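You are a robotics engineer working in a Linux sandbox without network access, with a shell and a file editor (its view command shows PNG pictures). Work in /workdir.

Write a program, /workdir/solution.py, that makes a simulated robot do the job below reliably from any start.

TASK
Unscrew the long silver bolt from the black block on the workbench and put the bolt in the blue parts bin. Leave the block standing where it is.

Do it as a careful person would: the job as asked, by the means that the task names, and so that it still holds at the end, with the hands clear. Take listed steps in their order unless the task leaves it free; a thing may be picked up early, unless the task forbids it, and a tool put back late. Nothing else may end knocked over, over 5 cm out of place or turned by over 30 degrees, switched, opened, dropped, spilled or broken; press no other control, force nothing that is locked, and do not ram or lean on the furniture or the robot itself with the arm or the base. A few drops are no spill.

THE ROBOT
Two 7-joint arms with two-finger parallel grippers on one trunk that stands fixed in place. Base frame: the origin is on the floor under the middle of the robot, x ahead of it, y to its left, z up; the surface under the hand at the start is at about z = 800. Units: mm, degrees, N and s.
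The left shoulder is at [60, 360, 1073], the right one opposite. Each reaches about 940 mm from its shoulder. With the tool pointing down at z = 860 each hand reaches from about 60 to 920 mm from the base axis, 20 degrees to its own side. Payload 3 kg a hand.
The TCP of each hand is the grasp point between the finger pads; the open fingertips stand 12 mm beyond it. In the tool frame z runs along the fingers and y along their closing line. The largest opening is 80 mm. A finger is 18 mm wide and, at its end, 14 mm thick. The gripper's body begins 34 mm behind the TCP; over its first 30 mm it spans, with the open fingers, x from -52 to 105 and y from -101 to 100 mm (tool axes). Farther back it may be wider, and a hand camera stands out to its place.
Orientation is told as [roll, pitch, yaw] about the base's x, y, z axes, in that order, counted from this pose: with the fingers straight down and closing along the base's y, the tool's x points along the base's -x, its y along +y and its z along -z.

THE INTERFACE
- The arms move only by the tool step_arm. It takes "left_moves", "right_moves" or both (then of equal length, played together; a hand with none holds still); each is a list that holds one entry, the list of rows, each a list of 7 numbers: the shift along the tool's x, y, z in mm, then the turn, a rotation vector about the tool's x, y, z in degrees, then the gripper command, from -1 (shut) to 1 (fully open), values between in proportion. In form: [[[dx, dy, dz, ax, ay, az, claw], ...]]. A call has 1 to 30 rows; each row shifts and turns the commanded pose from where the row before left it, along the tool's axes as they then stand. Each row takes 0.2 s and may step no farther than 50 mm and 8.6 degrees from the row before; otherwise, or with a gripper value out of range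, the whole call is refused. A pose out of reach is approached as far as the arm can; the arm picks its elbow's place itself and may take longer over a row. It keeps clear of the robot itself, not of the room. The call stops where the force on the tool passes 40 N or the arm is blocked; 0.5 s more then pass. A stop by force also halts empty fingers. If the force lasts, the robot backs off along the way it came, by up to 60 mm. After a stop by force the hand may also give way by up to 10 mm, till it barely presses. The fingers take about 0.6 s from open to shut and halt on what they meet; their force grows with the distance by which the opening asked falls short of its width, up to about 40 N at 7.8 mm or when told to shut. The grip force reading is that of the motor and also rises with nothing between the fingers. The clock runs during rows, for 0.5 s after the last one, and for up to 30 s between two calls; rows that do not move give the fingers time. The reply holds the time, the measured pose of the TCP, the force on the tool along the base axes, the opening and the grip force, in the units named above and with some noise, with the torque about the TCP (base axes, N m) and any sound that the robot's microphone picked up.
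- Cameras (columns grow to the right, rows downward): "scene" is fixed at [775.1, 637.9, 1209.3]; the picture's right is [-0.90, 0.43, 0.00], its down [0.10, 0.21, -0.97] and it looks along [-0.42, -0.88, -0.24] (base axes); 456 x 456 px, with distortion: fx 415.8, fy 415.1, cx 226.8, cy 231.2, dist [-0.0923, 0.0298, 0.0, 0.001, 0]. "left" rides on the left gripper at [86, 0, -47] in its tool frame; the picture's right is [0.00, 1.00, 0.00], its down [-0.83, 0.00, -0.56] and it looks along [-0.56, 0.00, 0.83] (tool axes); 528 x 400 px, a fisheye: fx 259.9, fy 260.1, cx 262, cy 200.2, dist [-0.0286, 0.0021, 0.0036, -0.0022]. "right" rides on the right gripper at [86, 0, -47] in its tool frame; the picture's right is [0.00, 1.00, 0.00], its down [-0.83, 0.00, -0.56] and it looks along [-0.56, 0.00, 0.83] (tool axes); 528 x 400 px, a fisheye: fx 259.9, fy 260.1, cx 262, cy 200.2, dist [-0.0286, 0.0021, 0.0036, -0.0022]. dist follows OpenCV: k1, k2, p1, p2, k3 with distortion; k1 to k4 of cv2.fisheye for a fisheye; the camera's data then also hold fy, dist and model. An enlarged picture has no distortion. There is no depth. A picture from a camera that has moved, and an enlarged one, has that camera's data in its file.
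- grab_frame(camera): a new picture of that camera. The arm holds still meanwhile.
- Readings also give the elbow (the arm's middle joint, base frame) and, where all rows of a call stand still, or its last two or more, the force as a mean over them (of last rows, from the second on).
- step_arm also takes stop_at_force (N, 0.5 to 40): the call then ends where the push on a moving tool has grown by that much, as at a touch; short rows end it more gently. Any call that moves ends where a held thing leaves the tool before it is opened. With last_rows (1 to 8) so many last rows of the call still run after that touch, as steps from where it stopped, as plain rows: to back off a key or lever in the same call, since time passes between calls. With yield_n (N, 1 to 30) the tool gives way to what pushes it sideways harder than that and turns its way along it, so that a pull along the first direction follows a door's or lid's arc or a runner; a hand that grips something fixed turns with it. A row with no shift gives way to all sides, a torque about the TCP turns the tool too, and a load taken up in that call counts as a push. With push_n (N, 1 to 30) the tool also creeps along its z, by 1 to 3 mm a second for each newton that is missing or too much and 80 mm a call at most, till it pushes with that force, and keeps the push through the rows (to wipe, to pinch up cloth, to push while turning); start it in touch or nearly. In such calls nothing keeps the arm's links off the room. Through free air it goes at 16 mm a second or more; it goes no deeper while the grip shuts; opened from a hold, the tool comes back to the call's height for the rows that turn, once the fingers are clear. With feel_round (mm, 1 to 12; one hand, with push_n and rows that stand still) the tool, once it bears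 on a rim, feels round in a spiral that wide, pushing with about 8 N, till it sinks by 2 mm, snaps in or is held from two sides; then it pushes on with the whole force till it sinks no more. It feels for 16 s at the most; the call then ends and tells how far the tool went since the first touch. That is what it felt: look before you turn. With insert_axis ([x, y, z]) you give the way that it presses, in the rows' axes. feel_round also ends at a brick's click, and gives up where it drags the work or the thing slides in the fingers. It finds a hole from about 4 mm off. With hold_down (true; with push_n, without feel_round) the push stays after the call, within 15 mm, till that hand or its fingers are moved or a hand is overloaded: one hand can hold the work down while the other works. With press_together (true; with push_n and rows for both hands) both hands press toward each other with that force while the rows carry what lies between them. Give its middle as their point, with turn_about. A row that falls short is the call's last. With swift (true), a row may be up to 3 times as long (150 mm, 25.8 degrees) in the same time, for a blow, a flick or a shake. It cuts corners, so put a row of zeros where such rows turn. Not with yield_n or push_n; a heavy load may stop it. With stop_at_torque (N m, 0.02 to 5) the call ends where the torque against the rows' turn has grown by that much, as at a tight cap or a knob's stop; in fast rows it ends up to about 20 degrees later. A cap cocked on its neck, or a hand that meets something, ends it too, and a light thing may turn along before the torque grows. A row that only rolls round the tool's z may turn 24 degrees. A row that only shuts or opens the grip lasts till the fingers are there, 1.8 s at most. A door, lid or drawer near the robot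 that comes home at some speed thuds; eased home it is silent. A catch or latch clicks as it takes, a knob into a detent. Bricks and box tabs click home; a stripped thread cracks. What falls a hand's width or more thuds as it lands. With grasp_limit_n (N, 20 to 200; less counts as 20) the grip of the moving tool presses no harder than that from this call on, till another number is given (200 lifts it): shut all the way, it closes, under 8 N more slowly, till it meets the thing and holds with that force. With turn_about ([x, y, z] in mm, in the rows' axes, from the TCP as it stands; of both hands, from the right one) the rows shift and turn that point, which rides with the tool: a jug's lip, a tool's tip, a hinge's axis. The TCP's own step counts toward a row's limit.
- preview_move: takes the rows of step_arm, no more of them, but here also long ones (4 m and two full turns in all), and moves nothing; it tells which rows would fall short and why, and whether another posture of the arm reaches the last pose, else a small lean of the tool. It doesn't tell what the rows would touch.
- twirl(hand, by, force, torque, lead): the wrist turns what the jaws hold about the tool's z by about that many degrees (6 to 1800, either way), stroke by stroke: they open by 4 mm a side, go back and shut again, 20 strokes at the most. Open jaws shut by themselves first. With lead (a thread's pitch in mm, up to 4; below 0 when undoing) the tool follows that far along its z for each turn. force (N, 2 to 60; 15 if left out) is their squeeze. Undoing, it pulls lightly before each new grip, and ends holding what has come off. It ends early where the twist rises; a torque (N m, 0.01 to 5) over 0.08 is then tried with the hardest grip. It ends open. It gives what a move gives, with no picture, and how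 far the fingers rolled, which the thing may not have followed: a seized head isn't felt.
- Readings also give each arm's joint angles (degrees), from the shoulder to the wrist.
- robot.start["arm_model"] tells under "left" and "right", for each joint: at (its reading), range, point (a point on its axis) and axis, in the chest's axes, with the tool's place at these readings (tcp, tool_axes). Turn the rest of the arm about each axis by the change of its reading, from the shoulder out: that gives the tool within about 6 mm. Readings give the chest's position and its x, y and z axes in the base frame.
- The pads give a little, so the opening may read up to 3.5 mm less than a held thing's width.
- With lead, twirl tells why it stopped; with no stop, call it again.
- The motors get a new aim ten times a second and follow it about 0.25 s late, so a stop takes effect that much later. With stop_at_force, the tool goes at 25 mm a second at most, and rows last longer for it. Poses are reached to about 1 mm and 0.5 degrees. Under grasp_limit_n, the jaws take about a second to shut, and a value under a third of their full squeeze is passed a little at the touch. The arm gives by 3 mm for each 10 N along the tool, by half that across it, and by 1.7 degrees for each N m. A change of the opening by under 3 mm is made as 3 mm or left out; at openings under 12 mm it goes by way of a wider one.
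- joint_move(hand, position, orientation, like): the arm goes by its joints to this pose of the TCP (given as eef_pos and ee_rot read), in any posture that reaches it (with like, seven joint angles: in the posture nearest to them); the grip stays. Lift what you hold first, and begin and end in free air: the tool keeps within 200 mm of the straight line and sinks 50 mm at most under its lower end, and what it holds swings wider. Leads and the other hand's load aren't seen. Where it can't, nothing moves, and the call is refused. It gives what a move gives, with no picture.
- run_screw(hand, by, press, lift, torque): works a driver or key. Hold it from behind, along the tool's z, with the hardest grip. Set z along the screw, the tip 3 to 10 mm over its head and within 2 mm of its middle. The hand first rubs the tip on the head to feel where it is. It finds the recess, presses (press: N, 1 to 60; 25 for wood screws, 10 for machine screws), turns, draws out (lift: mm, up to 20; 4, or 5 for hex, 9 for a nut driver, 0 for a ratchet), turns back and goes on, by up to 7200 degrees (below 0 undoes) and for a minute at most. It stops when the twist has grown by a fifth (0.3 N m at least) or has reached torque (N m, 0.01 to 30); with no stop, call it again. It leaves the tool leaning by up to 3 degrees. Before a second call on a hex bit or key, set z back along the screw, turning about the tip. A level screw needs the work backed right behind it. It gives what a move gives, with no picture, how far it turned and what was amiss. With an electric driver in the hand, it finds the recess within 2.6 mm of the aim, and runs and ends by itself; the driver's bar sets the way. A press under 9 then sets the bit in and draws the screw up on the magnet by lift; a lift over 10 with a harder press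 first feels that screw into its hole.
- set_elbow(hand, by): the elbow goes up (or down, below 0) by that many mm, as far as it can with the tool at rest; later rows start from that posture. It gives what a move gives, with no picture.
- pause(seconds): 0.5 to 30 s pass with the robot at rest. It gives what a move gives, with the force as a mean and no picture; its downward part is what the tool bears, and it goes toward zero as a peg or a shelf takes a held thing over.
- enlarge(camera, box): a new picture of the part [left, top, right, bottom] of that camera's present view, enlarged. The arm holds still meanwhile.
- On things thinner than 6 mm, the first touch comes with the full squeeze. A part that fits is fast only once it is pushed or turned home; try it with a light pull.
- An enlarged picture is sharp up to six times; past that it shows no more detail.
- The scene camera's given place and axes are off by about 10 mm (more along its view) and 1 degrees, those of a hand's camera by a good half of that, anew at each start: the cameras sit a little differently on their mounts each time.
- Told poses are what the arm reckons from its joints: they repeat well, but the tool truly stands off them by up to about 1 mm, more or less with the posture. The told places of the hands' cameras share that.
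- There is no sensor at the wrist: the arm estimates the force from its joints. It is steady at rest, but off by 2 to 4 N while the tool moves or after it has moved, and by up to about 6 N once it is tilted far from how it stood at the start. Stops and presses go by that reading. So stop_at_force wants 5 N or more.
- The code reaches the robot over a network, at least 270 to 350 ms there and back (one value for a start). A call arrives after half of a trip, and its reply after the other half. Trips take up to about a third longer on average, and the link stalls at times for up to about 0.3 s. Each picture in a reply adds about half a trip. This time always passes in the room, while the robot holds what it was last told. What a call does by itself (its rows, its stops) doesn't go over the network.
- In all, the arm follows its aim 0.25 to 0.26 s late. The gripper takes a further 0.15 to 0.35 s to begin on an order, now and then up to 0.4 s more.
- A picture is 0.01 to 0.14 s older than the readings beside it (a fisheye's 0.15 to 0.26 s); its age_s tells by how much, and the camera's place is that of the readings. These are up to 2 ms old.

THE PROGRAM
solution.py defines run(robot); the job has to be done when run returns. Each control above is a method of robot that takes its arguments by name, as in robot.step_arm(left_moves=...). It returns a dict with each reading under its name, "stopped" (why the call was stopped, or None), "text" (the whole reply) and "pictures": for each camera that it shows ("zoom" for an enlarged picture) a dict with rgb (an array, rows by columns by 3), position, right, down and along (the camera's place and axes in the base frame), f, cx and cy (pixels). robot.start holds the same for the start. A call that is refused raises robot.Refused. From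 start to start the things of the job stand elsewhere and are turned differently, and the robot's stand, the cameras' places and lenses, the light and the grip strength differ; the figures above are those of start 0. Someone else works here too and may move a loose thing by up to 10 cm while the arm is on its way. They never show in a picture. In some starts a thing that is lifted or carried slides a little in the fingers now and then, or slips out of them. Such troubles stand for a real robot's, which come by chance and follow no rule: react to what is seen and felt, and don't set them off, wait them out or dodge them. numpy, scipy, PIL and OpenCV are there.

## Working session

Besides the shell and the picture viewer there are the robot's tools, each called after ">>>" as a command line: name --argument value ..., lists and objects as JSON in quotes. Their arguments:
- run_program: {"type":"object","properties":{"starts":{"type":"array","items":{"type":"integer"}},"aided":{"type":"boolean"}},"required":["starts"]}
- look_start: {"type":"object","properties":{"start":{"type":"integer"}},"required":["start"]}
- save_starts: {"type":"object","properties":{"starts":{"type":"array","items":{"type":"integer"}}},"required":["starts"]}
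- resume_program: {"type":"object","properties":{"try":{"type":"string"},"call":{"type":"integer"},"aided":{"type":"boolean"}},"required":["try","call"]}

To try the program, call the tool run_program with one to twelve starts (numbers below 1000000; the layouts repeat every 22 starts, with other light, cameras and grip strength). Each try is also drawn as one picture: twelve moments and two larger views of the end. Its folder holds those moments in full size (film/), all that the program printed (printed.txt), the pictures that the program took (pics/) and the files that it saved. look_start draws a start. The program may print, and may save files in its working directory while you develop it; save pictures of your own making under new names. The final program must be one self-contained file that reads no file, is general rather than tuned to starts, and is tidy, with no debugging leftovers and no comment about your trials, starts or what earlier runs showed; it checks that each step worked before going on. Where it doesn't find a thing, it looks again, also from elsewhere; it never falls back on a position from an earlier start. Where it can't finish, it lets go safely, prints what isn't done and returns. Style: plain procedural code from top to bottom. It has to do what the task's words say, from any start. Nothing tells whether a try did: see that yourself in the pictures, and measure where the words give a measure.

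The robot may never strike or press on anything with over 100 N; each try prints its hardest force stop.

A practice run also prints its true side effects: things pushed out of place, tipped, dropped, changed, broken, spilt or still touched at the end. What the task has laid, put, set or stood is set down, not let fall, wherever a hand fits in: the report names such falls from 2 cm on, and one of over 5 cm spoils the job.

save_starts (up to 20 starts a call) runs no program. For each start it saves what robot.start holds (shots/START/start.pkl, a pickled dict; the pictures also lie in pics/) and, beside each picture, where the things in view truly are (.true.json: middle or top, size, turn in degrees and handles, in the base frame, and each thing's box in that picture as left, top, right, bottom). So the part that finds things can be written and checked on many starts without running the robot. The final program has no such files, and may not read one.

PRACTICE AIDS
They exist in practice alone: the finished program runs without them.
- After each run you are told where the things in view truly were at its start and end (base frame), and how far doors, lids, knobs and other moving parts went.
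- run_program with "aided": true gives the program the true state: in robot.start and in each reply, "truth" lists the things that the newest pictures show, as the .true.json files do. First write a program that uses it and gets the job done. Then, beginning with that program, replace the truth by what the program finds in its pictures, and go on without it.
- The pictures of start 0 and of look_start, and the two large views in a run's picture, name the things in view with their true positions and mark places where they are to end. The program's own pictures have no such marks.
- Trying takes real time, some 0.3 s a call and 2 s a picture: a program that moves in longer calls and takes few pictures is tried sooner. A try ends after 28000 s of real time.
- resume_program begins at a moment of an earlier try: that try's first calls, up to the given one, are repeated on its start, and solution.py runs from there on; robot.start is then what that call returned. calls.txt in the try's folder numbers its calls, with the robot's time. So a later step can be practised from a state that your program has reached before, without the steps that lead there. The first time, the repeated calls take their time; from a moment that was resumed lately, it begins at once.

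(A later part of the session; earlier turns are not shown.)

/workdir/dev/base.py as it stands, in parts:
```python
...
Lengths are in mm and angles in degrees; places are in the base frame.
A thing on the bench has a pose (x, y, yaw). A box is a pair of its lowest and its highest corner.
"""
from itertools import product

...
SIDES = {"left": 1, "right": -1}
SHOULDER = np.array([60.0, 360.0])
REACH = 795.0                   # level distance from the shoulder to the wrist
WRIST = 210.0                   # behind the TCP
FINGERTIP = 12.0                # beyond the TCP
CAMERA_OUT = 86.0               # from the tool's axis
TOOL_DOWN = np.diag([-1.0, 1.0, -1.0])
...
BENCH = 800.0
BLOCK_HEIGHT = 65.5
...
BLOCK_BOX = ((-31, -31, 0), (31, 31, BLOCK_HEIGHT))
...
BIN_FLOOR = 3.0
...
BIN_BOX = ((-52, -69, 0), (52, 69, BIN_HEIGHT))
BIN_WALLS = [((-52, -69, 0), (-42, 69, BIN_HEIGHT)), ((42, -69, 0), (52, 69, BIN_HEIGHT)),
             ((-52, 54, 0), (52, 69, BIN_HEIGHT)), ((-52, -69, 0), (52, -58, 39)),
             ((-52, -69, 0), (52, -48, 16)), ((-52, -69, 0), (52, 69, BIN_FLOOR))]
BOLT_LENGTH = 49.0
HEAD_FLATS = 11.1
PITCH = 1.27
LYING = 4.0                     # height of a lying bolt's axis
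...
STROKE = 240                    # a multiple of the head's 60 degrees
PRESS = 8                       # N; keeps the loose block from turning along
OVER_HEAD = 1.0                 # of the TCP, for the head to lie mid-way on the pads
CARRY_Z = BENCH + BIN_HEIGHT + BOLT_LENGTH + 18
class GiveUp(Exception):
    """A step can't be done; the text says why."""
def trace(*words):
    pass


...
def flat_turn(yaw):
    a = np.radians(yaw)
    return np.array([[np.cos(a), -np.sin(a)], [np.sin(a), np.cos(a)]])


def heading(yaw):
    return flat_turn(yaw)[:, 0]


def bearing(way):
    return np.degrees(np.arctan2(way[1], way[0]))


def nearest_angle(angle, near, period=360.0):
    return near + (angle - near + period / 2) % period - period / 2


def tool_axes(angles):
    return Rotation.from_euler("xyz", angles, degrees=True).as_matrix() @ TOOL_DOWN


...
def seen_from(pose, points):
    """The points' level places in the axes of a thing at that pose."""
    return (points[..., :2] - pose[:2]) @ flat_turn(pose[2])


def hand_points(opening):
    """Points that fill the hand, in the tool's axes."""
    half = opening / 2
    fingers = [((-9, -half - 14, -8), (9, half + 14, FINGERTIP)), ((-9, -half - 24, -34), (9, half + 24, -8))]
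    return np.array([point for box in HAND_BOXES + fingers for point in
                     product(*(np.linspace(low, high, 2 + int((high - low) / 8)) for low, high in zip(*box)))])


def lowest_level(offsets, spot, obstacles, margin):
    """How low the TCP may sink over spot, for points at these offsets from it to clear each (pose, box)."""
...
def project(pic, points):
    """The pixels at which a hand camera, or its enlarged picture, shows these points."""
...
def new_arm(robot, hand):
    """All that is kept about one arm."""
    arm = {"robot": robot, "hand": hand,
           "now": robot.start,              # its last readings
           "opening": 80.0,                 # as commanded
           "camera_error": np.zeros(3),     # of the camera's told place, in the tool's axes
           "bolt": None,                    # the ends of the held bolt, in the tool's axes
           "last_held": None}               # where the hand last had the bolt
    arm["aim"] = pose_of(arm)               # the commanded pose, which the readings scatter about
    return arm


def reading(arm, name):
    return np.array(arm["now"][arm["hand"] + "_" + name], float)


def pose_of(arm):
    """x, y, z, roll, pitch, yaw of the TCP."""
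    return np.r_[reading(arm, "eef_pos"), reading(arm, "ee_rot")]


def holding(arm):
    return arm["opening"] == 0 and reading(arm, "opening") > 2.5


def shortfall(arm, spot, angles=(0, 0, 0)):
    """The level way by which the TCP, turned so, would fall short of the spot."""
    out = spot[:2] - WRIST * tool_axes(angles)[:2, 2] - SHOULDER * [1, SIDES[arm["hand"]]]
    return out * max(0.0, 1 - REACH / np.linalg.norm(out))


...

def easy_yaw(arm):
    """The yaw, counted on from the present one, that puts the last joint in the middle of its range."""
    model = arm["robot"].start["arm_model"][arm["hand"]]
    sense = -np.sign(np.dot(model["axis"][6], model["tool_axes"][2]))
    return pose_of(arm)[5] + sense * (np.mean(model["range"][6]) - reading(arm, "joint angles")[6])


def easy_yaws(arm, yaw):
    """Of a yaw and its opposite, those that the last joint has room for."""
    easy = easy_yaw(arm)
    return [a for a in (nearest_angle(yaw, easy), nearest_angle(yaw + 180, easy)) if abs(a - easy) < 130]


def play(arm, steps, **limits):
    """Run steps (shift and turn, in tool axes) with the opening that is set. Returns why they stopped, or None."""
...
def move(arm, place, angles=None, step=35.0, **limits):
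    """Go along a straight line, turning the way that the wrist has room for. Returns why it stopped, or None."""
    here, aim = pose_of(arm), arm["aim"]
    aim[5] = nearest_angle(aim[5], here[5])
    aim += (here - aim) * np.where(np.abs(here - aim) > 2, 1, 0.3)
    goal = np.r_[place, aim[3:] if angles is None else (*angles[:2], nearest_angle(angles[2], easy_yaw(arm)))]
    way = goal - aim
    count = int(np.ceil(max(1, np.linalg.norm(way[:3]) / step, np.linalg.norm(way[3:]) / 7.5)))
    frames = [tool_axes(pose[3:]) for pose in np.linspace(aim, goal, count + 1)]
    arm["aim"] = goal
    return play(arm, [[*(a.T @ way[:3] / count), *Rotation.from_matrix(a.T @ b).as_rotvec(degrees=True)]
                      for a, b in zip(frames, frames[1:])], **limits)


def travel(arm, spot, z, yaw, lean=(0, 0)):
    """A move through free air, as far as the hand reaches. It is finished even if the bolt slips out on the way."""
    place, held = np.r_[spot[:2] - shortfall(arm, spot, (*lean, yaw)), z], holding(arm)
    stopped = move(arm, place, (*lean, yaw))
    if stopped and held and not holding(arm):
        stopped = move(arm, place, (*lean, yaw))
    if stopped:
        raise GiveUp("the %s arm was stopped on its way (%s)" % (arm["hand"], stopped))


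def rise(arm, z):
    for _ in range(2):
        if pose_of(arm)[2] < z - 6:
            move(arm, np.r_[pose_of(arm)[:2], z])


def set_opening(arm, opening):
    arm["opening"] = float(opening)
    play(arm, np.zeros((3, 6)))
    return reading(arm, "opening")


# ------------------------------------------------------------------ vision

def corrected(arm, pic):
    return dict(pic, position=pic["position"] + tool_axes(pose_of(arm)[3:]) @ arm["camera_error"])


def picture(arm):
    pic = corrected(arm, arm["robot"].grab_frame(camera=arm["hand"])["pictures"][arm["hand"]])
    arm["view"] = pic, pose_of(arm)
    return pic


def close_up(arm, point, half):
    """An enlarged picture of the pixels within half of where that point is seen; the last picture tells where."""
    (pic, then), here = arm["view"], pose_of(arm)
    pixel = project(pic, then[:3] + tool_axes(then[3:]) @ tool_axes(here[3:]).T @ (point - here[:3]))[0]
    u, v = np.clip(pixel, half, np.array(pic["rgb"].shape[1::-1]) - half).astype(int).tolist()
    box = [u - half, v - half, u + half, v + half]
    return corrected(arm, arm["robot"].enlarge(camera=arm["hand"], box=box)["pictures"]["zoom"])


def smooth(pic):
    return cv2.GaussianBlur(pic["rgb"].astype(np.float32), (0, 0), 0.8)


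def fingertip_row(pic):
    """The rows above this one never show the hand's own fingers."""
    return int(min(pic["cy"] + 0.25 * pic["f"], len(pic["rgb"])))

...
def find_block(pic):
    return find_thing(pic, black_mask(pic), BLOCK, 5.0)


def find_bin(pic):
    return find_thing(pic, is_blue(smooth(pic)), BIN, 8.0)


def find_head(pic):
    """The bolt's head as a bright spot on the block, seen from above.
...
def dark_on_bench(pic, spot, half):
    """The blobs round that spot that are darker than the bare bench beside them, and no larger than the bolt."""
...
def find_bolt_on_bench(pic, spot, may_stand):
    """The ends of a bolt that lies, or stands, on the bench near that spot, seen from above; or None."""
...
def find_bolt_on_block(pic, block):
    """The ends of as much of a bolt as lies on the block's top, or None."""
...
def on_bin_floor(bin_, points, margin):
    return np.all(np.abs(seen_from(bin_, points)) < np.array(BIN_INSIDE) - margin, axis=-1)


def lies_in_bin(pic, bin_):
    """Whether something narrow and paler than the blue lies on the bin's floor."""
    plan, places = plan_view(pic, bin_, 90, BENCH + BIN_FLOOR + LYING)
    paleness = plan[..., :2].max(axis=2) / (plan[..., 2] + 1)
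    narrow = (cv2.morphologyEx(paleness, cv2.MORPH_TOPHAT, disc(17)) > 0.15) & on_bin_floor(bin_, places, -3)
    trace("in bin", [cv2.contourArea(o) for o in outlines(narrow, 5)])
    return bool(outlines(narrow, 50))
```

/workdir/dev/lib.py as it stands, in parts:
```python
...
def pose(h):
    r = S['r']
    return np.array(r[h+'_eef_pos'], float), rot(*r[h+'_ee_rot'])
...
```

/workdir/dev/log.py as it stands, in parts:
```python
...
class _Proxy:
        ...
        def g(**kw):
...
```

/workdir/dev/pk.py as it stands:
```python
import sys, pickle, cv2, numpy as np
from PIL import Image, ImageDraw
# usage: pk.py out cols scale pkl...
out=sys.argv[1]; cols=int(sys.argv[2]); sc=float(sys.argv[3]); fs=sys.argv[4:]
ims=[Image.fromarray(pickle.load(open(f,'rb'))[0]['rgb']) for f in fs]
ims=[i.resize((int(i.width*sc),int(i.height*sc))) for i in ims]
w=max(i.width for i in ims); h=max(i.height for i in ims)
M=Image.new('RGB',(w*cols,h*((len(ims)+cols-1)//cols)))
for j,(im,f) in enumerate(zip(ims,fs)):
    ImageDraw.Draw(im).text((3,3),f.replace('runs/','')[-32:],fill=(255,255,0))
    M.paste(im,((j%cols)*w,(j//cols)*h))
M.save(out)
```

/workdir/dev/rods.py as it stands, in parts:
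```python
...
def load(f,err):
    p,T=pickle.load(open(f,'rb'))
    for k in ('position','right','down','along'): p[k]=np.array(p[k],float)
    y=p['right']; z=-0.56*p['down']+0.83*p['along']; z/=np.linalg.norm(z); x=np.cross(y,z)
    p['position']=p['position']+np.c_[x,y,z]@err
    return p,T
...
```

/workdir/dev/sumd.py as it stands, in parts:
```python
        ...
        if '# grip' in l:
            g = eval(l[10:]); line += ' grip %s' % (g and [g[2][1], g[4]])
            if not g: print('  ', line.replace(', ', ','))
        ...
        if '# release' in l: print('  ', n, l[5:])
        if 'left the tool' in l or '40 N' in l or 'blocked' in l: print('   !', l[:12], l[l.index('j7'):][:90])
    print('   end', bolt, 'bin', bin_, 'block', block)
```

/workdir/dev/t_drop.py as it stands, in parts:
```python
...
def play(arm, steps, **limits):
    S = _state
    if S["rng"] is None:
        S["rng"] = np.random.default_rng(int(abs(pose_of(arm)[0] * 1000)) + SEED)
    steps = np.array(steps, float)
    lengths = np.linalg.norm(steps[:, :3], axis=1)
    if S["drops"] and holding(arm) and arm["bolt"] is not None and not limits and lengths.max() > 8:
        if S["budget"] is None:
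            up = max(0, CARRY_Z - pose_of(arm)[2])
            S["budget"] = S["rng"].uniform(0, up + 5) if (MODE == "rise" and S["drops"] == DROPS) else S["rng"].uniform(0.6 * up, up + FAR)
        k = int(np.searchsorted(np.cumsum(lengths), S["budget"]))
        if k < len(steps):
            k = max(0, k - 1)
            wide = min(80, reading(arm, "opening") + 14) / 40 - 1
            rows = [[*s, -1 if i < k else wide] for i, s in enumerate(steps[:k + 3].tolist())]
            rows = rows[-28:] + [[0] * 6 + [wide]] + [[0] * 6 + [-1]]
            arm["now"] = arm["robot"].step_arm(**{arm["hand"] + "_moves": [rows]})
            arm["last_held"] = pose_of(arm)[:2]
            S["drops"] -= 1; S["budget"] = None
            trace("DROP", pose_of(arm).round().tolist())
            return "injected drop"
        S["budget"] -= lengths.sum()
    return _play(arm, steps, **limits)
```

```bash
cd /workdir; cp dev/base.py dev/base_v3.py; cp dev/steps.py dev/steps_v3.py
python3 - <<'EOF'
s=open('dev/base.py').read()
def rep(a,b):
    global s
    assert s.count(a)==1,(a,s.count(a))
    s=s.replace(a,b)
rep('''SHOULDER = np.array([60.0, 360.0])
REACH = 795.0                   # level distance from the shoulder to the wrist
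WRIST = 210.0                   # behind the TCP
''','''REACH = 707.0                   # from the shoulder to the wrist, with the elbow well short of straight
WRIST_BEHIND = 207.0            # the TCP
WRIST_ASIDE = 88.0              # of the tool's axis
''')
rep('''    arm = {"robot": robot, "hand": hand,
''','''    arm = {"robot": robot, "hand": hand,
           "shoulder": np.add(robot.start["chest position"], robot.start["arm_model"][hand]["point"][0]),
''')
a=s.index('def shortfall'); b=s.index('def easy_yaw(')
s=s[:a]+'''def shortfall(arm, spot, z, angles=(0, 0, 0)):
    """The level way by which the TCP, turned so, would fall short of the spot at that height."""
    out = np.r_[spot[:2], z] - WRIST_BEHIND * tool_axes(angles)[:, 2] - arm["shoulder"]
    span = WRIST_ASIDE + np.sqrt(REACH ** 2 - out[2] ** 2)
    return out[:2] * max(0.0, 1 - span / np.linalg.norm(out[:2]))


def reaches(arm, spot, z, angles=(0, 0, 0)):
    return not shortfall(arm, spot, z, angles).any()


def within_reach(arm, spot, z, angles):
    return np.r_[spot[:2] - shortfall(arm, spot, z, angles), z]


'''+s[b:]
rep('np.linalg.norm(way[3:]) / 7.5','np.linalg.norm(way[3:]) / 7')
a=s.index('def travel'); b=s.index('def set_opening')
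s=s[:a]+'''def rise(arm, z):
    for _ in range(3):
        here = pose_of(arm)
        if here[2] < z - 2.5:
            move(arm, within_reach(arm, here, z, here[3:]))


def change_posture(arm, spot, angles):
    """Free a joint that is at its end: go high over the spot by the joints, into a posture like the first one."""
    robot, hand = arm["robot"], arm["hand"]
    rise(arm, BENCH + 280)
    if pose_of(arm)[2] > CARRY_Z + 50:
        with suppress(robot.Refused):
            arm["now"] = robot.joint_move(hand=hand, position=within_reach(arm, spot, BENCH + 280, angles).tolist(),
                                          orientation=nearest_angle(angles, 0).tolist(),
                                          like=robot.start[hand + "_joint angles"])
            arm["aim"] = pose_of(arm)


def approach(arm, spot, z, yaw, lean=(0, 0)):
    """Go through free air toward a pose, as far as the hand reaches. Returns whether it got that far."""
    angles = np.r_[lean, yaw].astype(float)
    place = within_reach(arm, spot, z, angles)
    for attempt in range(5):
        if attempt == 3:
            change_posture(arm, spot, angles)
        held = holding(arm)
        stopped = move(arm, place, angles)
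        if stopped and holding(arm) == held:
            raise GiveUp("the %s arm was stopped on its way (%s)" % (arm["hand"], stopped))
        if np.abs(np.r_[pose_of(arm)[:3] - place, nearest_angle(pose_of(arm)[3:] - angles, 0)]).max() < 2:
            return True
    return False


def travel(arm, spot, z, yaw, lean=(0, 0)):
    if not approach(arm, spot, z, yaw, lean):
        raise GiveUp("the %s hand couldn't get to where it was needed" % arm["hand"])


'''+s[b:]
rep('from itertools import product','from contextlib import suppress\nfrom itertools import product')
rep('A thing on the bench has a pose (x, y, yaw). A box is a pair of its lowest and its highest corner.',
    'A thing on the bench has a pose (x, y, yaw); "scene" holds the poses last seen of the block and of the bin.\nA box is a pair of its lowest and its highest corner.')
open('dev/base.py','w').write(s)
EOF
cat > dev/steps.py <<'EOF'


# -------------------------------------------------------- finding the head

def look_round(arms, finders):
    """Look down from high above the bench, from place after place, till each finder has found its thing."""
    found = [None] * len(finders)
    for x, y in [(380, 220), (520, 200), (300, 380), (560, 420)]:
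        for arm in arms:
            rise(arm, BENCH + 250)
            approach(arm, np.array([x, SIDES[arm["hand"]] * y]), BENCH + 350, 0)
            pic = picture(arm)
            found = [finder(pic) if pose is None else pose for finder, pose in zip(finders, found)]
        if all(pose is not None for pose in found):
            break
    return found


def park(arm):
    rise(arm, BENCH + 250)
    approach(arm, np.array([300, SIDES[arm["hand"]] * 480]), BENCH + 350, 0)


def sight_head(arm, spot, yaw):
    """Bring the camera straight over the head. Returns its place, its top's level and a corner's yaw, or None."""
    for _ in range(5):
        approach(arm, spot + CAMERA_OUT * heading(yaw), BENCH + 195, yaw)
        pic = close_up(arm, np.r_[spot, BENCH + BLOCK_HEIGHT], 70)
        head = find_head(pic)
        trace("head", head and np.r_[head].round(3).tolist())
        if head is None:
            return None
        slope, width, corner, likeness = head
        distance = HEAD_FLATS / width
        spot = pic["position"][:2] + slope * np.clip(distance, 120, 160)
        if np.linalg.norm(slope) < 0.025 and likeness > 0.6:
            return spot, pic["position"][2] - distance, corner
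    return None


def locate_head(arm, block):
    """The head's place, its top's level and a corner's yaw, and the camera's level error; or None.

    That error turns with the hand, so sightings from three sides tell it from the head's place.
    """
    yaws = [yaw for yaw in easy_yaw(arm) + np.arange(120, -121, -40)
            if reaches(arm, block[:2] + (CAMERA_OUT + 20) * heading(yaw), BENCH + 195)]
    if len(yaws) < 3:
        return None
    yaws = [yaws[0], yaws[len(yaws) // 2], yaws[-1]]
    sights = []
    for yaw in yaws:
        sights.append(sight_head(arm, sights[-1][0] if sights else block[:2], yaw))
        if sights[-1] is None:
            return None
    spots, tops, corners = zip(*sights)
    system = np.vstack([np.c_[np.eye(2), -flat_turn(yaw)] for yaw in yaws])
    solution = np.linalg.lstsq(system, np.concatenate(spots), rcond=None)[0]
    trace("located", solution.round(1).tolist(), np.abs(system @ solution - np.concatenate(spots)).max().round(2), np.round(tops, 1).tolist())
    if np.abs(system @ solution - np.concatenate(spots)).max() > 1.0:
        return None
    return solution[:2], np.mean(tops), corners[-1], solution[2:]


def reach_head(arm, scene):
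    """Feel the head's top and bring the open fingers round it, square to two flats. Returns its place, or None."""
    rise(arm, BENCH + 200)
    approach(arm, scene["block"], BENCH + 240, 0)
    block = find_block(picture(arm))
    head = None if block is None else locate_head(arm, block)
    if head is None:
        return None
    spot, top, corner, error = head
    set_opening(arm, 0)
    travel(arm, spot, top + FINGERTIP + 45, nearest_angle(corner, easy_yaw(arm) - STROKE / 2, 60))
    touched = (move(arm, np.r_[spot, top + FINGERTIP + 18], stop_at_force=8)
               or move(arm, np.r_[spot, top + FINGERTIP - 22], step=1.5, stop_at_force=5))
    felt = pose_of(arm)[2] - FINGERTIP
    trace("top", felt)
    rise(arm, felt + FINGERTIP + 10)
    if not touched or abs(felt - top) > 22 or felt < BENCH + BLOCK_HEIGHT + 10:
        return None
    arm["camera_error"] += TOOL_DOWN @ np.r_[error, felt - top]
    scene["block"] = block + np.r_[error, 0]
    set_opening(arm, 22)
    return None if move(arm, np.r_[spot, felt + OVER_HEAD], stop_at_force=8) else np.r_[spot, felt]


# -------------------------------------------------------------- unscrewing

def block_turned(arm, spot, block):
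    """By how much the block has turned about the bolt since it stood at that pose; 0 if it isn't made out."""
    seen = find_block(picture(arm))
    if seen is None:
        return 0.0
    swing = nearest_angle(bearing(seen[:2] - spot) - bearing(block[:2] - spot), STROKE / 2)
    return nearest_angle(seen[2] - block[2], swing, 90)


def turn_block(arm, by):
    """Lift the block just off the bench by its bolt, turn it and set it down."""
    place, angles = pose_of(arm)[:3], np.array([0, 0, pose_of(arm)[5] + by])
    rise(arm, place[2] + 7)
    move(arm, place + [0, 0, 7], angles)
    move(arm, place, step=3)


def comes_out(arm, spot):
    """Lift the bolt a little. If it is still threaded the block follows, and looks the same round the hole."""
    place, before = pose_of(arm)[:3], picture(arm)
    rise(arm, place[2] + 14)
    u, v = project(before, np.r_[spot, BENCH + BLOCK_HEIGHT])[0].astype(int)
    likeness = cv2.matchTemplate(smooth(picture(arm))[v - 27:v + 8, u - 25:u + 25],
                                 smooth(before)[v - 22:v + 3, u - 20:u + 20], cv2.TM_CCOEFF_NORMED).max()
    trace("likeness", likeness)
    if likeness > 0.85:
        move(arm, place, step=3)
    return likeness <= 0.85


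def unscrew(arm, head, block):
    """Turn the bolt out stroke by stroke, by one turn more than its length needs. Returns whether it came out."""
    spot, top, free_top = head[:2], head[2], BENCH + BLOCK_HEIGHT + BOLT_LENGTH
    to_go = 0 if top > free_top - 1 else 60 * round(6 * ((free_top - top) / PITCH + 1))
    press = PRESS
    for _ in range(to_go // STROKE + 10):
        if not HEAD_FLATS - 3.5 < set_opening(arm, 0) < HEAD_FLATS + 2.5:
            break
        if to_go:
            turn = to_go % STROKE or STROKE
            if play(arm, [np.zeros(6)] * 5 + [[0, 0, 0, 0, 0, -10]] * (turn // 10), push_n=press):
                break
            arm["aim"][5] += turn
            turned = block_turned(arm, spot, block)
            trace("stroke", turn, round(pose_of(arm)[2], 1), round(turned))
            if abs(turned) > 15:
                turn_block(arm, -turned)
                turn, press = turn - 60 * round(turned / 60), min(press + 3, 2 * PRESS)
            to_go, top = max(0, to_go - turn), min(top + PITCH * turn / 360, free_top)
        if not to_go:
            if comes_out(arm, spot):
                arm["bolt"] = np.array([[0, 0, OVER_HEAD], [0, 0, OVER_HEAD + BOLT_LENGTH]])
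                return True
            to_go = STROKE
        set_opening(arm, 21)
        travel(arm, spot, top + OVER_HEAD, nearest_angle(arm["aim"][5], easy_yaw(arm) - STROKE / 2, 60))
    set_opening(arm, 30)
    return False


def take_out(arm, scene):
    """Get the bolt that stands in the block into the hand. Returns whether it came out."""
    head = reach_head(arm, scene)
    return head is not None and unscrew(arm, head, scene["block"])


# ----------------------------------------------------------------- the bin

def sight_bin(arm, other, scene):
    """Go over the bin, looking again till it is seen where it was expected. Returns that picture."""
    rise(arm, CARRY_Z)
    for _ in range(6):
        spot, along = scene["bin"][:2], scene["bin"][2]
        yaw = min(easy_yaws(arm, along),
                  key=lambda a: (not reaches(arm, spot + 45 * heading(a), CARRY_Z), abs(a - easy_yaw(arm))))
        approach(arm, spot + 45 * heading(yaw), CARRY_Z, yaw)
        pic = picture(arm)
        seen = find_bin(pic)
        if seen is not None and np.linalg.norm(seen[:2] - spot) < 12 and abs(nearest_angle(seen[2] - along, 0)) < 20:
            scene["bin"] = seen
            return pic
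        if seen is None:
            rise(arm, BENCH + 300)
            seen = find_bin(picture(arm))
        if seen is None:
            seen, = look_round([arm, other], [find_bin])
            park(other)
        if seen is None:
            break
        scene["bin"] = seen
    raise GiveUp("the blue bin wasn't found again")


def plan_release(arm, scene, opening, upright):
    """The place and angles of the TCP that bring the held bolt lowest into the bin, and its height over the floor."""
    bin_, hand = scene["bin"], hand_points(opening)
    obstacles = [(bin_, wall) for wall in BIN_WALLS] + [(scene["block"], BLOCK_BOX)]
    plans = []
    for angles in product((0, -9, 9, -18, 18), (0, -15, 15), easy_yaws(arm, bin_[2])):
        offsets, ends = hand @ tool_axes(angles).T, arm["bolt"] @ tool_axes(angles).T
        touch = BENCH + BIN_FLOOR - ends[:, 2].min()
        lean_cost = 0.1 * abs(angles[1]) + upright * np.hypot(*angles[:2])
        for x, y in product((0, -15, 15, -27, 27), (0, -10, 10, -20, 20, 30)):
            spot = bin_[:2] + flat_turn(bin_[2]) @ [x, y]
            if reaches(arm, spot, CARRY_Z, angles) and on_bin_floor(bin_, ends[:, :2] + spot, 6).all():
                level = max(touch, lowest_level(offsets, spot, obstacles, 2.5))
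                cost = level + ends[:, 2].mean() + lean_cost + 0.03 * np.hypot(x, y)
                plans.append((cost, np.r_[spot, level], angles, level - touch))
    if not plans:
        raise GiveUp("the blue bin is out of reach")
    return min(plans, key=lambda plan: plan[0])[1:]


def lay_down(arm, scene, upright):
    """Lower the bolt onto the bin's floor and let go. A leaning hand makes it lie down, an upright one needs less room.

    The bolt is kept if something stops the hand too high.
    """
    opening = min(80, reading(arm, "opening") + 8)
    place, angles, gap = plan_release(arm, scene, opening, upright)
    trace("release", seen_from(scene["bin"], place).round().tolist(), place[2].round(1), np.round(angles).tolist(), round(gap, 1))
    travel(arm, place, CARRY_Z, angles[2], angles[:2])
    if holding(arm) and not move(arm, place + [0, 0, 18], stop_at_force=8):
        move(arm, place - [0, 0, 2], step=1, stop_at_force=5)
    if holding(arm) and pose_of(arm)[2] - place[2] + gap < 30:
        set_opening(arm, opening)
        move(arm, pose_of(arm)[:3] + [0, 0, 20], step=2)


# --------------------------------------------------- a bolt that slipped out

def look_down(arm, spot, toward=None):
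    """A picture from nearly straight over the spot; if asked, from its side that is away from another place."""
    spot, easy, z = spot[:2], easy_yaw(arm), BENCH + 200
    best = easy if toward is None else bearing(toward[:2] - spot)
    yaw = min(easy + np.arange(-135, 136, 15),
              key=lambda a: (np.linalg.norm(shortfall(arm, spot + 60 * heading(a), z)), abs(nearest_angle(a - best, 0))))
    approach(arm, spot + 60 * heading(yaw), z, yaw)
    return picture(arm)


def search_bench(arm, scene):
    """Look where the bolt was last held, then all round, and closely at what may be it. Returns its ends, or None."""
    near = arm["last_held"]
    for view in [near] + [near + 150 * heading(a) for a in range(0, 360, 60)]:
        approach(arm, view, BENCH + 280, easy_yaw(arm))
        blobs = dark_on_bench(picture(arm), view, 180)
        trace("blobs", [(b[0].mean(axis=0)[:2].round().tolist(), round(b[1]), round(b[2])) for b in blobs])
        for ends, length, _ in sorted(blobs, key=lambda blob: -blob[1])[:4]:
            spot = ends.mean(axis=0)[:2]
            may_stand = np.linalg.norm(spot - near) < 90        # only a bolt that fell straight down can stand
            if may_stand or length > 0.7 * BOLT_LENGTH:
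                neighbour = min(scene.values(), key=lambda pose: np.linalg.norm(pose[:2] - spot))
                ends = find_bolt_on_bench(look_down(arm, spot, neighbour), spot, may_stand)
                if ends is not None:
                    return ends
    return None


def plan_grip(arm, scene, ends):
    """The place, angles and opening for taking a standing bolt by its top, or a lying one across or end to end."""
    middle, along = ends.mean(axis=0), bearing(ends[1] - ends[0])
    if ends[0, 2] > ends[1, 2] + LYING:
        floor, leans, grips = ends[0, 2] + OVER_HEAD - FINGERTIP, (0,), [(skew, 0, 30) for skew in range(0, 180, 30)]
    else:
        floor, leans = middle[2] - LYING, (0, -20, 20, 40)
        grips = [(skew, shift, 30) for skew in (0, -15, 15, -30, 30) for shift in (0, -12, 12)] + [(90, 0, 66)]
    obstacles = [(scene["bin"], BIN_BOX)] + [(scene["block"], BLOCK_BOX)] * int(floor < BENCH + BLOCK_HEIGHT - 1)
    plans = []
    for skew, shift, opening in grips:
        hand = hand_points(opening)
        for angles in product((0,), leans, easy_yaws(arm, along + skew)):
            offsets = hand @ tool_axes(angles).T
            level = floor - offsets[:, 2].min()
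            tips = offsets[offsets[:, 2] + level < floor + 6].mean(axis=0)
            spot = middle[:2] + shift * heading(along) - tips[:2]
            margins = [m for m in (9, 6, 3, 0, -4, -8, -12) if lowest_level(offsets, spot, obstacles, m) < level]
            if margins and reaches(arm, spot, CARRY_Z, angles):
                cost = min(abs(skew), 45) + abs(angles[1]) / 2 + abs(shift) / 2 + 0.8 * (9 - margins[0]) ** 2
                plans.append((cost, np.r_[spot, level], angles, opening))
    trace("grip", plans and [np.round(p, 1).tolist() for p in min(plans, key=lambda plan: plan[0])])
    if not plans:
        raise GiveUp("the bolt slipped out and lies where the hand can't take it")
    return min(plans, key=lambda plan: plan[0])[1:]


def pick_up(arm, scene, ends):
    """Feel with the fingertips for what the bolt lies on, and shut them just above it."""
    place, angles, opening = plan_grip(arm, scene, ends)
    set_opening(arm, opening)
    travel(arm, place, CARRY_Z, angles[2], angles[:2])
    if not (move(arm, place + [0, 0, 25], stop_at_force=8) or move(arm, place + [0, 0, 4], step=3, stop_at_force=6)):
        move(arm, place - [0, 0, 4], step=0.7, stop_at_force=5)
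    if pose_of(arm)[2] < place[2] + 3:
        move(arm, np.r_[place[:2], pose_of(arm)[2] + 1])
        set_opening(arm, 0)
        arm["bolt"] = (ends - pose_of(arm)[:3]) @ tool_axes(angles)
        move(arm, place + [0, 0, 25], step=5)


def recover(arm, scene):
    """Try to take the bolt again: from the block's top, from the bench or out of its hole. Returns if it was found."""
    pic = look_down(arm, scene["block"])
    block = find_block(pic)
    if block is not None:
        scene["block"] = block
    ends = find_bolt_on_block(pic, scene["block"])
    if ends is None:
        ends = search_bench(arm, scene)
    trace("FOUND", None if ends is None else [ends.mean(axis=0).round().tolist(), round(bearing(ends[1] - ends[0])), seen_from(scene["bin"], ends).round().tolist()])
    if ends is None:
        return take_out(arm, scene)
    pick_up(arm, scene, ends)
    trace("PICKED", holding(arm), reading(arm, "opening"))
    return True


# ----------------------------------------------------------------- the job

def get_bolt(arms):
    """Unscrew the bolt with the arm that is better placed. Returns that arm, the other one and the scene."""
    for _ in range(4):
        block, bin_ = look_round(arms, [find_block, find_bin])
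        if block is None or bin_ is None:
            raise GiveUp("the %s wasn't found" % ("black block" if block is None else "blue bin"))
        scene = {"block": block, "bin": bin_}
        arm, other = sorted(arms, key=lambda a: max(np.linalg.norm((pose - a["shoulder"])[:2]) for pose in (block, bin_)))
        park(other)
        if take_out(arm, scene):
            return arm, other, scene
    raise GiveUp("the bolt couldn't be found or turned out")


def bring_to_bin(arm, other, scene):
    """Lay the bolt in the bin, taking it again whenever it slips out, till it is seen to lie there."""
    misses, hindered = 0, False
    for _ in range(24):
        pic = sight_bin(arm, other, scene)
        if holding(arm):
            lay_down(arm, scene, upright=hindered)
            hindered = holding(arm) and not hindered
        elif lies_in_bin(pic, scene["bin"]) or lies_in_bin(look_down(arm, scene["bin"]), scene["bin"]):
            return
        elif not recover(arm, scene):
            misses += 1
            if misses == 3:
                raise GiveUp("the bolt left the fingers and wasn't found again")
    raise GiveUp("the bolt couldn't be brought into the bin")


def let_go(arm):
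    """Set down what the hand holds on what is under it, and draw the hand clear."""
    if holding(arm):
        move(arm, np.r_[pose_of(arm)[:2], BENCH + FINGERTIP], step=4, stop_at_force=5)
        set_opening(arm, min(80, reading(arm, "opening") + 14))
    rise(arm, BENCH + 250)


def run(robot):
    arms = [new_arm(robot, hand) for hand in SIDES]
    try:
        arm, other, scene = get_bolt(arms)
        bring_to_bin(arm, other, scene)
    except (GiveUp, robot.Refused) as why:
        print("Not done: the bolt isn't in the blue bin, because %s." % why)
    for arm in arms:
        let_go(arm)
EOF
python3 - <<'EOF'
s=open('/workdir/dev/sumd.py').read()
s=s.replace("(g and [g[2][1], g[4]])","(g and [g[2][1], g[3], g[0]])")
s=s.replace("if 'left the tool' in l or","if 'out of reach' in l or 'joint_move' in l or 'left the tool' in l or")
open('/workdir/dev/sumd.py','w').write(s)
import pickle
st=pickle.load(open('/workdir/shots/0/start.pkl','rb')); print([k for k in st], type(st['right_joint angles']))
EOF
(cat dev/base.py dev/steps.py; cat <<'EOF'
def run(robot):
    robot.start.setdefault("arm_model", AM)
    arms = [new_arm(robot, hand) for hand in SIDES]
    arm = arms[1]; arm["opening"] = 0.0
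    robot.start["right_joint angles"] = [0.3, -39.2, 4.7, 146.2, 3.1, 73.0, 3.0]; arm["now"] = dict(robot.start, **{"right_joint angles": J})
    print(approach(arm, np.array([520, 100]), 1040, 0), pose_of(arm), reading(arm, "joint angles"))
    print(approach(arm, np.array([600, 250]), 1080, 90), pose_of(arm), reading(arm, "joint angles"))
    print(approach(arm, np.array([900, -100]), 860, 0), pose_of(arm), reading(arm, "joint angles")) if 0 else None
    print(approach(arm, np.array([700, 200]), 943, 0), pose_of(arm), reading(arm, "joint angles"))
    print(approach(arm, np.array([520, 100]), 1040, 0), pose_of(arm), reading(arm, "joint angles"))
J = [0,0,0,0,0,0,-39.0]
EOF
python3 -c "
import pickle;print('AM =',pickle.load(open('/workdir/shots/1/start.pkl','rb'))['arm_model'])"; cat dev/log.py) > solution.py
```

```text
['stopped', 'text', 't', 'left_eef_pos', 'left_ee_rot', 'left_contact_force', 'left_moment', 'left_opening', 'left_finger_force', 'left_joint angles', 'left_elbow', 'right_eef_pos', 'right_ee_rot', 'right_contact_force', 'right_moment', 'right_opening', 'right_finger_force', 'right_joint angles', 'right_elbow', 'chest position', 'chest axes', 'pictures', 'arm_model'] <class 'list'>
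```

>>> resume_program --try "017_start1" --call 132

```text
start 1: the program ran to its end; ended at 345 s after 8 calls; force stops 0; side effects: none; picture: runs/019_start1/film.png
truly, at the start (base frame, mm): long bolt middle [512.0, 82.0, 880.0], turned -90.0 degrees; parts bin middle [708.0, -212.0, 838.0], turned -116.0 degrees; test block middle [520.0, 100.0, 834.0], turned -90.0 degrees; vise release button middle [865.0, 127.0, 848.0], slid to -0.0 (shut 0.0, open 6.0); dowel pin middle [572.0, -479.0, 831.0], turned -90.0 degrees; dowel pin middle [572.0, -507.0, 831.0], turned -90.0 degrees; medium bolt middle [693.0, -451.0, 807.0], turned -76.0 degrees; dowel pin middle [572.0, -535.0, 831.0], turned -90.0 degrees; vise jaw middle [914.0, 196.0, 833.0], slid to 61.6 (shut 0.0, open 97.0); parts bin middle [714.0, -490.0, 838.0], turned -90.0 degrees; medium bolt middle [702.0, -476.0, 807.0], turned -8.0 degrees; medium bolt middle [733.0, -458.0, 807.0], turned -112.0 degrees; short bolt middle [721.0, -480.0, 814.0], turned -139.0 degrees; pin rack middle [572.0, -535.0, 811.0], turned -90.0 degrees; short bolt middle [725.0, -478.0, 807.0], turned -123.0 degrees; medium bolt middle [733.0, -484.0, 807.0], turned -124.0 degrees
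truly, at the end (base frame, mm): long bolt middle [511.0, 82.0, 890.0], turned 95.0 degrees; parts bin middle [708.0, -212.0, 838.0], turned -116.0 degrees; test block middle [519.0, 100.0, 834.0], turned -91.0 degrees; vise release button middle [865.0, 127.0, 848.0], slid to -0.0 (shut 0.0, open 6.0); vise handle middle [914.0, 14.0, 847.0], turned to 0.0 degrees (shut 0.0, open 360.0)
truly, parts that move: vise release button slides from 0 (shut) to 6 (open) mm: -0 at the start, -0 to -0 on the way, -0 at the end; vise jaw slides from 0 (shut) to 97 (open) mm: 61.6 at the start, 61.6 to 61.6 on the way, 61.6 at the end; vise handle turns from 0 (shut) to 360 (open) degrees: 0 at the start, 0 to 0 on the way, 0 at the end
True [ 5.2050e+02  9.9500e+01  1.0399e+03  0.0000e+00  1.0000e-01 -2.0000e-01] [44.4 19.3  0.5 97.1 -0.1 63.7 45.2]
True [ 5.6450e+02  2.1020e+02  1.0804e+03 -2.0000e-01  1.0000e-01  9.0100e+01] [ 41.8  46.4  13.5  48.5 -10.   85.9 -38.1]
True [ 6.549e+02  1.602e+02  9.441e+02  1.000e-01 -1.000e-01 -2.000e-01] [41.2 56.9 -0.2 49.   0.2 74.  41.4]
True [ 5.1950e+02  1.0030e+02  1.0398e+03  2.0000e-01 -2.0000e-01 -2.0000e-01] [44.1 19.   1.  97.7 -0.4 63.1 45.5]
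```

```bash
cd /workdir; python3 - <<'EOF'
s=open('/workdir/dev/t_drop.py').read()
s=s.replace("lengths.max() > 8:","lengths.max() > 8 and arm.get('bolt') is not None:")
open('/workdir/dev/t_drop.py','w').write(s)
EOF
(cat dev/base.py dev/steps.py; echo "SEED=2; DROPS=2; MODE='rise'; FAR=250"; cat dev/t_drop.py dev/log.py) > solution.py
```

```text
(no output)
```

>>> run_program --starts '[1,3,6,9,17]' --aided true

```text
start 1: the program ran to its end; ended at 480 s after 228 calls; force stops 0; side effects: none; picture: runs/020_start1/film.png
truly, at the start (base frame, mm): long bolt middle [512.0, 82.0, 880.0], turned -90.0 degrees; parts bin middle [708.0, -212.0, 838.0], turned -116.0 degrees; test block middle [520.0, 100.0, 834.0], turned -90.0 degrees; vise release button middle [865.0, 127.0, 848.0], slid to -0.0 (shut 0.0, open 6.0); dowel pin middle [572.0, -479.0, 831.0], turned -90.0 degrees; dowel pin middle [572.0, -507.0, 831.0], turned -90.0 degrees; medium bolt middle [693.0, -451.0, 807.0], turned -76.0 degrees; dowel pin middle [572.0, -535.0, 831.0], turned -90.0 degrees; vise jaw middle [914.0, 196.0, 833.0], slid to 61.6 (shut 0.0, open 97.0); parts bin middle [714.0, -490.0, 838.0], turned -90.0 degrees; medium bolt middle [702.0, -476.0, 807.0], turned -8.0 degrees; medium bolt middle [733.0, -458.0, 807.0], turned -112.0 degrees; short bolt middle [721.0, -480.0, 814.0], turned -139.0 degrees; pin rack middle [572.0, -535.0, 811.0], turned -90.0 degrees; short bolt middle [725.0, -478.0, 807.0], turned -123.0 degrees; medium bolt middle [733.0, -484.0, 807.0], turned -124.0 degrees
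truly, at the end (base frame, mm): long bolt middle [512.0, 83.0, 890.0], turned -149.0 degrees; parts bin middle [708.0, -212.0, 838.0], turned -116.0 degrees; test block middle [519.0, 100.0, 834.0], turned -90.0 degrees
truly, parts that move: vise release button slides from 0 (shut) to 6 (open) mm: -0 at the start, -0 to -0 on the way, -0 at the end; vise jaw slides from 0 (shut) to 97 (open) mm: 61.6 at the start, 61.6 to 61.6 on the way, 61.6 at the end; vise handle turns from 0 (shut) to 360 (open) degrees: 0 at the start, 0 to 0 on the way, 0 at the end
Not done: the bolt isn't in the blue bin, because the bolt left the fingers and wasn't found again.

start 3: the program ran to its end; ended at 502 s after 200 calls; force stops 0; side effects: none; picture: runs/020_start3/film.png
truly, at the start (base frame, mm): long bolt middle [463.0, 82.0, 880.0], turned -90.0 degrees; parts bin middle [379.0, -33.0, 838.0], turned 24.0 degrees; test block middle [470.0, 100.0, 834.0], turned -90.0 degrees; vise release button middle [816.0, 127.0, 848.0], slid to -0.0 (shut 0.0, open 6.0); vise handle middle [864.0, 14.0, 847.0], turned to 0.0 degrees (shut 0.0, open 360.0); vise jaw middle [864.0, 196.0, 833.0], slid to 61.6 (shut 0.0, open 97.0)
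truly, at the end (base frame, mm): long bolt middle [375.0, -43.0, 807.0], turned -153.0 degrees; parts bin middle [380.0, -33.0, 838.0], turned 24.0 degrees; test block middle [470.0, 99.0, 834.0], turned -89.0 degrees; dowel pin middle [522.0, -479.0, 831.0], turned -90.0 degrees; dowel pin middle [522.0, -507.0, 831.0], turned -90.0 degrees; dowel pin middle [522.0, -535.0, 831.0], turned -90.0 degrees; pin rack middle [522.0, -535.0, 811.0], turned -90.0 degrees; silver housing bushing middle [520.0, -680.0, 829.0], slid to 0.0 (shut 0.0, open 12.0)
truly, parts that move: vise release button slides from 0 (shut) to 6 (open) mm: -0 at the start, -0 to -0 on the way, -0 at the end; vise handle turns from 0 (shut) to 360 (open) degrees: 0 at the start, 0 to 0 on the way, 0 at the end; vise jaw slides from 0 (shut) to 97 (open) mm: 61.6 at the start, 61.6 to 61.6 on the way, 61.6 at the end; silver housing bushing slides from 0 (shut) to 12 (open) mm: 0 at the start, 0 to 0 on the way, 0 at the end

start 6: the program ran to its end; ended at 478 s after 196 calls; force stops 0; side effects: none; picture: runs/020_start6/film.png
truly, at the start (base frame, mm): long bolt middle [462.0, 32.0, 880.0], turned -90.0 degrees; parts bin middle [669.0, -192.0, 838.0], turned -4.0 degrees; vise release button middle [815.0, 77.0, 848.0], slid to -0.0 (shut 0.0, open 6.0); test block middle [470.0, 50.0, 834.0], turned -90.0 degrees; vise jaw middle [864.0, 146.0, 833.0], slid to 61.6 (shut 0.0, open 97.0); vise handle middle [864.0, -36.0, 847.0], turned to 0.0 degrees (shut 0.0, open 360.0); dowel pin middle [522.0, -529.0, 831.0], turned -90.0 degrees
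truly, at the end (base frame, mm): long bolt middle [682.0, -187.0, 807.0], turned 35.0 degrees; parts bin middle [669.0, -193.0, 838.0], turned -4.0 degrees; vise handle middle [864.0, -36.0, 847.0], turned to 0.0 degrees (shut 0.0, open 360.0); vise release button middle [815.0, 77.0, 848.0], slid to -0.0 (shut 0.0, open 6.0); test block middle [469.0, 44.0, 834.0], turned -90.0 degrees; parts bin middle [664.0, -540.0, 838.0], turned -90.0 degrees; vise jaw middle [864.0, 146.0, 833.0], slid to 61.6 (shut 0.0, open 97.0); dowel pin middle [522.0, -529.0, 831.0], turned -90.0 degrees
truly, parts that move: vise release button slides from 0 (shut) to 6 (open) mm: -0 at the start, -0 to -0 on the way, -0 at the end; vise jaw slides from 0 (shut) to 97 (open) mm: 61.6 at the start, 61.6 to 61.6 on the way, 61.6 at the end; vise handle turns from 0 (shut) to 360 (open) degrees: 0 at the start, 0 to 0 on the way, 0 at the end

start 9: the program ran to its end; ended at 430 s after 180 calls; force stops 0; side effects: none; picture: runs/020_start9/film.png
truly, at the start (base frame, mm): long bolt middle [513.0, 82.0, 880.0], turned -90.0 degrees; parts bin middle [552.0, -96.0, 838.0], turned -7.0 degrees; test block middle [520.0, 100.0, 834.0], turned -90.0 degrees; vise release button middle [866.0, 127.0, 848.0], slid to -0.0 (shut 0.0, open 6.0); vise jaw middle [914.0, 196.0, 833.0], slid to 61.6 (shut 0.0, open 97.0); dowel pin middle [572.0, -479.0, 831.0], turned -90.0 degrees; dowel pin middle [572.0, -507.0, 831.0], turned -90.0 degrees; dowel pin middle [572.0, -535.0, 831.0], turned -90.0 degrees
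truly, at the end (base frame, mm): long bolt middle [520.0, -90.0, 807.0], turned 4.0 degrees; parts bin middle [552.0, -96.0, 838.0], turned -7.0 degrees; test block middle [517.0, 97.0, 834.0], turned -93.0 degrees; vise handle middle [914.0, 14.0, 847.0], turned to 0.0 degrees (shut 0.0, open 360.0); vise release button middle [866.0, 127.0, 848.0], slid to -0.0 (shut 0.0, open 6.0); dowel pin middle [572.0, -479.0, 831.0], turned -90.0 degrees
truly, parts that move: vise release button slides from 0 (shut) to 6 (open) mm: -0 at the start, -0 to -0 on the way, -0 at the end; vise jaw slides from 0 (shut) to 97 (open) mm: 61.6 at the start, 61.6 to 61.6 on the way, 61.6 at the end; vise handle turns from 0 (shut) to 360 (open) degrees: 0 at the start, 0 to 0 on the way, 0 at the end

start 17: the program ran to its end; ended at 501 s after 255 calls; force stops 0; side effects: none; picture: runs/020_start17/film.png
truly, at the start (base frame, mm): long bolt middle [463.0, 132.0, 880.0], turned -90.0 degrees; parts bin middle [827.0, -79.0, 838.0], turned -7.0 degrees; dowel pin middle [522.0, -429.0, 831.0], turned -90.0 degrees; dowel pin middle [522.0, -457.0, 831.0], turned -90.0 degrees; test block middle [470.0, 150.0, 834.0], turned -90.0 degrees; vise release button middle [816.0, 177.0, 848.0], slid to -0.0 (shut 0.0, open 6.0); dowel pin middle [522.0, -485.0, 831.0], turned -90.0 degrees; vise jaw middle [864.0, 246.0, 833.0], slid to 61.6 (shut 0.0, open 97.0); parts bin middle [664.0, -440.0, 838.0], turned -90.0 degrees; pin rack middle [522.0, -485.0, 811.0], turned -90.0 degrees
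truly, at the end (base frame, mm): long bolt middle [464.0, 133.0, 890.0], turned -146.0 degrees; parts bin middle [844.0, -129.0, 838.0], turned -4.0 degrees; test block middle [472.0, 151.0, 834.0], turned -89.0 degrees; vise release button middle [816.0, 177.0, 848.0], slid to -0.0 (shut 0.0, open 6.0)
truly, parts that move: vise release button slides from 0 (shut) to 6 (open) mm: -0 at the start, -0 to -0 on the way, -0 at the end; vise jaw slides from 0 (shut) to 97 (open) mm: 61.6 at the start, 61.6 to 61.6 on the way, 61.6 at the end; vise handle turns from 0 (shut) to 360 (open) degrees: 0 at the start, 0 to 0 on the way, 0 at the end
Not done: the bolt isn't in the blue bin, because the bolt left the fingers and wasn't found again.
```

```bash
cd /workdir; python3 dev/sumd.py 020 | cut -c1-150; for s in 1 17; do grep -n "# head\|# located\|# fit 8\|FOUND" runs/020_start$s/log.txt | tail -22 | cut -c1-90 | head -14; done; python3 dev/pk.py /tmp/a.png 6 0.5 $(ls runs/020_start1/p*zoom.pkl | tail -6) $(ls runs/020_start17/p*zoom.pkl | tail -6)
```

```text
== 020_start1 Not done: the bolt isn't in the blue bin, because the bolt left the fingers and wasn't found again.
   24 top 904.5
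   124 likeness 0.244403
   drop 125 [512,83,943,0,-0,-119]
   145 looks 10 true [512,83,890] y-149 found None
   181 looks 12 true [512,83,890] y-149 found None
   214 looks 11 true [512,83,890] y-149 found None
   end [512, 83, 890] y-149 bin [708, -212, 838] y-116 block [519, 100, 834] y-90
== 020_start3 
   23 top 904.3
   123 likeness 0.763905
   drop 124 [463,82,943,0,0,60]
   137 looks 6 true [499,-27,804] y-11 found [[496,-28,804],170,[[130,-56],[84,-26]]] grip [-20,30,16] True 4.4
   drop 147 [424,-40,943,0,-10,-173]
   161 looks 7 true [492,-18,804] y22 found [[489,-20,804],21,[[81,-30],[129,-32]]] grip [40,30,56] False 0.0
   180 looks 5 true [486,-98,804] y52 found [[484,-101,804],54,[[47,-115],[89,-90]]] grip [-20,30,46] True 4.4
   191 release [-15.0, -10.0] 824.4 [18.0, 0.0, 24.0] 4.5
   end [375, -43, 807] y-153 bin [380, -33, 838] y24 block [470, 99, 834] y-89
== 020_start6 
   22 top 904.4
   121 likeness 0.123885
   drop 122 [462,34,942,-0,0,-119]
   142 looks 10 true [462,34,890] y-90 found None
   157 top 914.4
   164 likeness 0.459415
   drop 166 [535,-65,942,0,-0,44]
   176 looks 5 true [526,-50,824] y-2 found [[525,-48,824],0,[[-155,134],[-155,134]]] grip [0,30,0] True 11.5
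   187 release [0.0, 0.0] 845.9 [-18.0, 0.0, 176.0] 0.0
   end [682, -187, 807] y35 bin [669, -193, 838] y-4 block [469, 44, 834] y-90
== 020_start9 
   22 top 904.6
   122 likeness 0.251734
   drop 123 [513,84,943,0,0,-119]
   145 looks 11 true [513,84,890] y-149 found None
   160 top 914.8
   167 likeness 0.449875
   171 release [0.0, 0.0] 850.6 [-18.0, 0.0, 174.0] 0.0
   end [520, -90, 807] y4 bin [552, -96, 838] y-7 block [517, 97, 834] y-93
== 020_start17 Not done: the bolt isn't in the blue bin, because the bolt left the fingers and wasn't found again.
   26 top 904.6
   126 likeness 0.221934
   drop 127 [463,132,943,0,-0,-119]
   155 looks 13 true [464,133,890] y-146 found None
   194 looks 11 true [464,133,890] y-146 found None
   235 looks 12 true [464,133,890] y-146 found None
   end [464, 133, 890] y-146 bin [844, -129, 838] y-4 block [472, 151, 834] y-89
238:   # fit 8 [517.0, 100.2, 270.1] 2.0
244:   # head [-0.012, -0.096, 0.096, 6.003, 0.011]
248:   # head [0.024, 0.028, 0.088, 0.935, 0.875]
252:   # head [0.028, 0.041, 0.089, 0.93, 0.895]
256:   # head [0.028, 0.041, 0.088, 1.349, 0.89]
260:   # head [0.03, 0.039, 0.088, 0.813, 0.888]
273:   # fit 8 [519.0, 98.8, 270.2] 2.0
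305:   # FOUND None
309:   # fit 8 [516.8, 100.2, 90.0] 2.1
314:   # head [-0.007, -0.097, 0.096, 2.365, 0.01]
318:   # head [0.031, 0.029, 0.089, 1.205, 0.893]
322:   # head [0.027, 0.038, 0.088, 0.977, 0.892]
326:   # head [0.031, 0.045, 0.088, 1.087, 0.913]
330:   # head [0.031, 0.045, 0.088, 1.065, 0.897]
302:   # fit 8 [472.8, 151.0, 271.3] 1.8
331:   # FOUND None
335:   # fit 8 [470.4, 152.5, 270.4] 2.0
340:   # head [-0.01, -0.127, 0.091, -10.828, 0.002]
344:   # head [0.013, -0.04, 0.087, 6.78, 0.25]
348:   # head [0.017, -0.007, 0.083, 4.08, 0.885]
352:   # head [-0.023, -0.025, 0.083, 4.348, 0.883]
356:   # head [-0.026, -0.023, 0.083, 3.978, 0.901]
360:   # head [-0.026, -0.022, 0.083, 4.048, 0.894]
364:   # head [-0.026, -0.023, 0.083, 4.139, 0.903]
368:   # head [-0.026, -0.023, 0.083, 4.113, 0.898]
381:   # fit 8 [473.0, 150.4, 271.0] 1.8
413:   # FOUND None
417:   # fit 8 [471.0, 151.7, 270.6] 1.9
```

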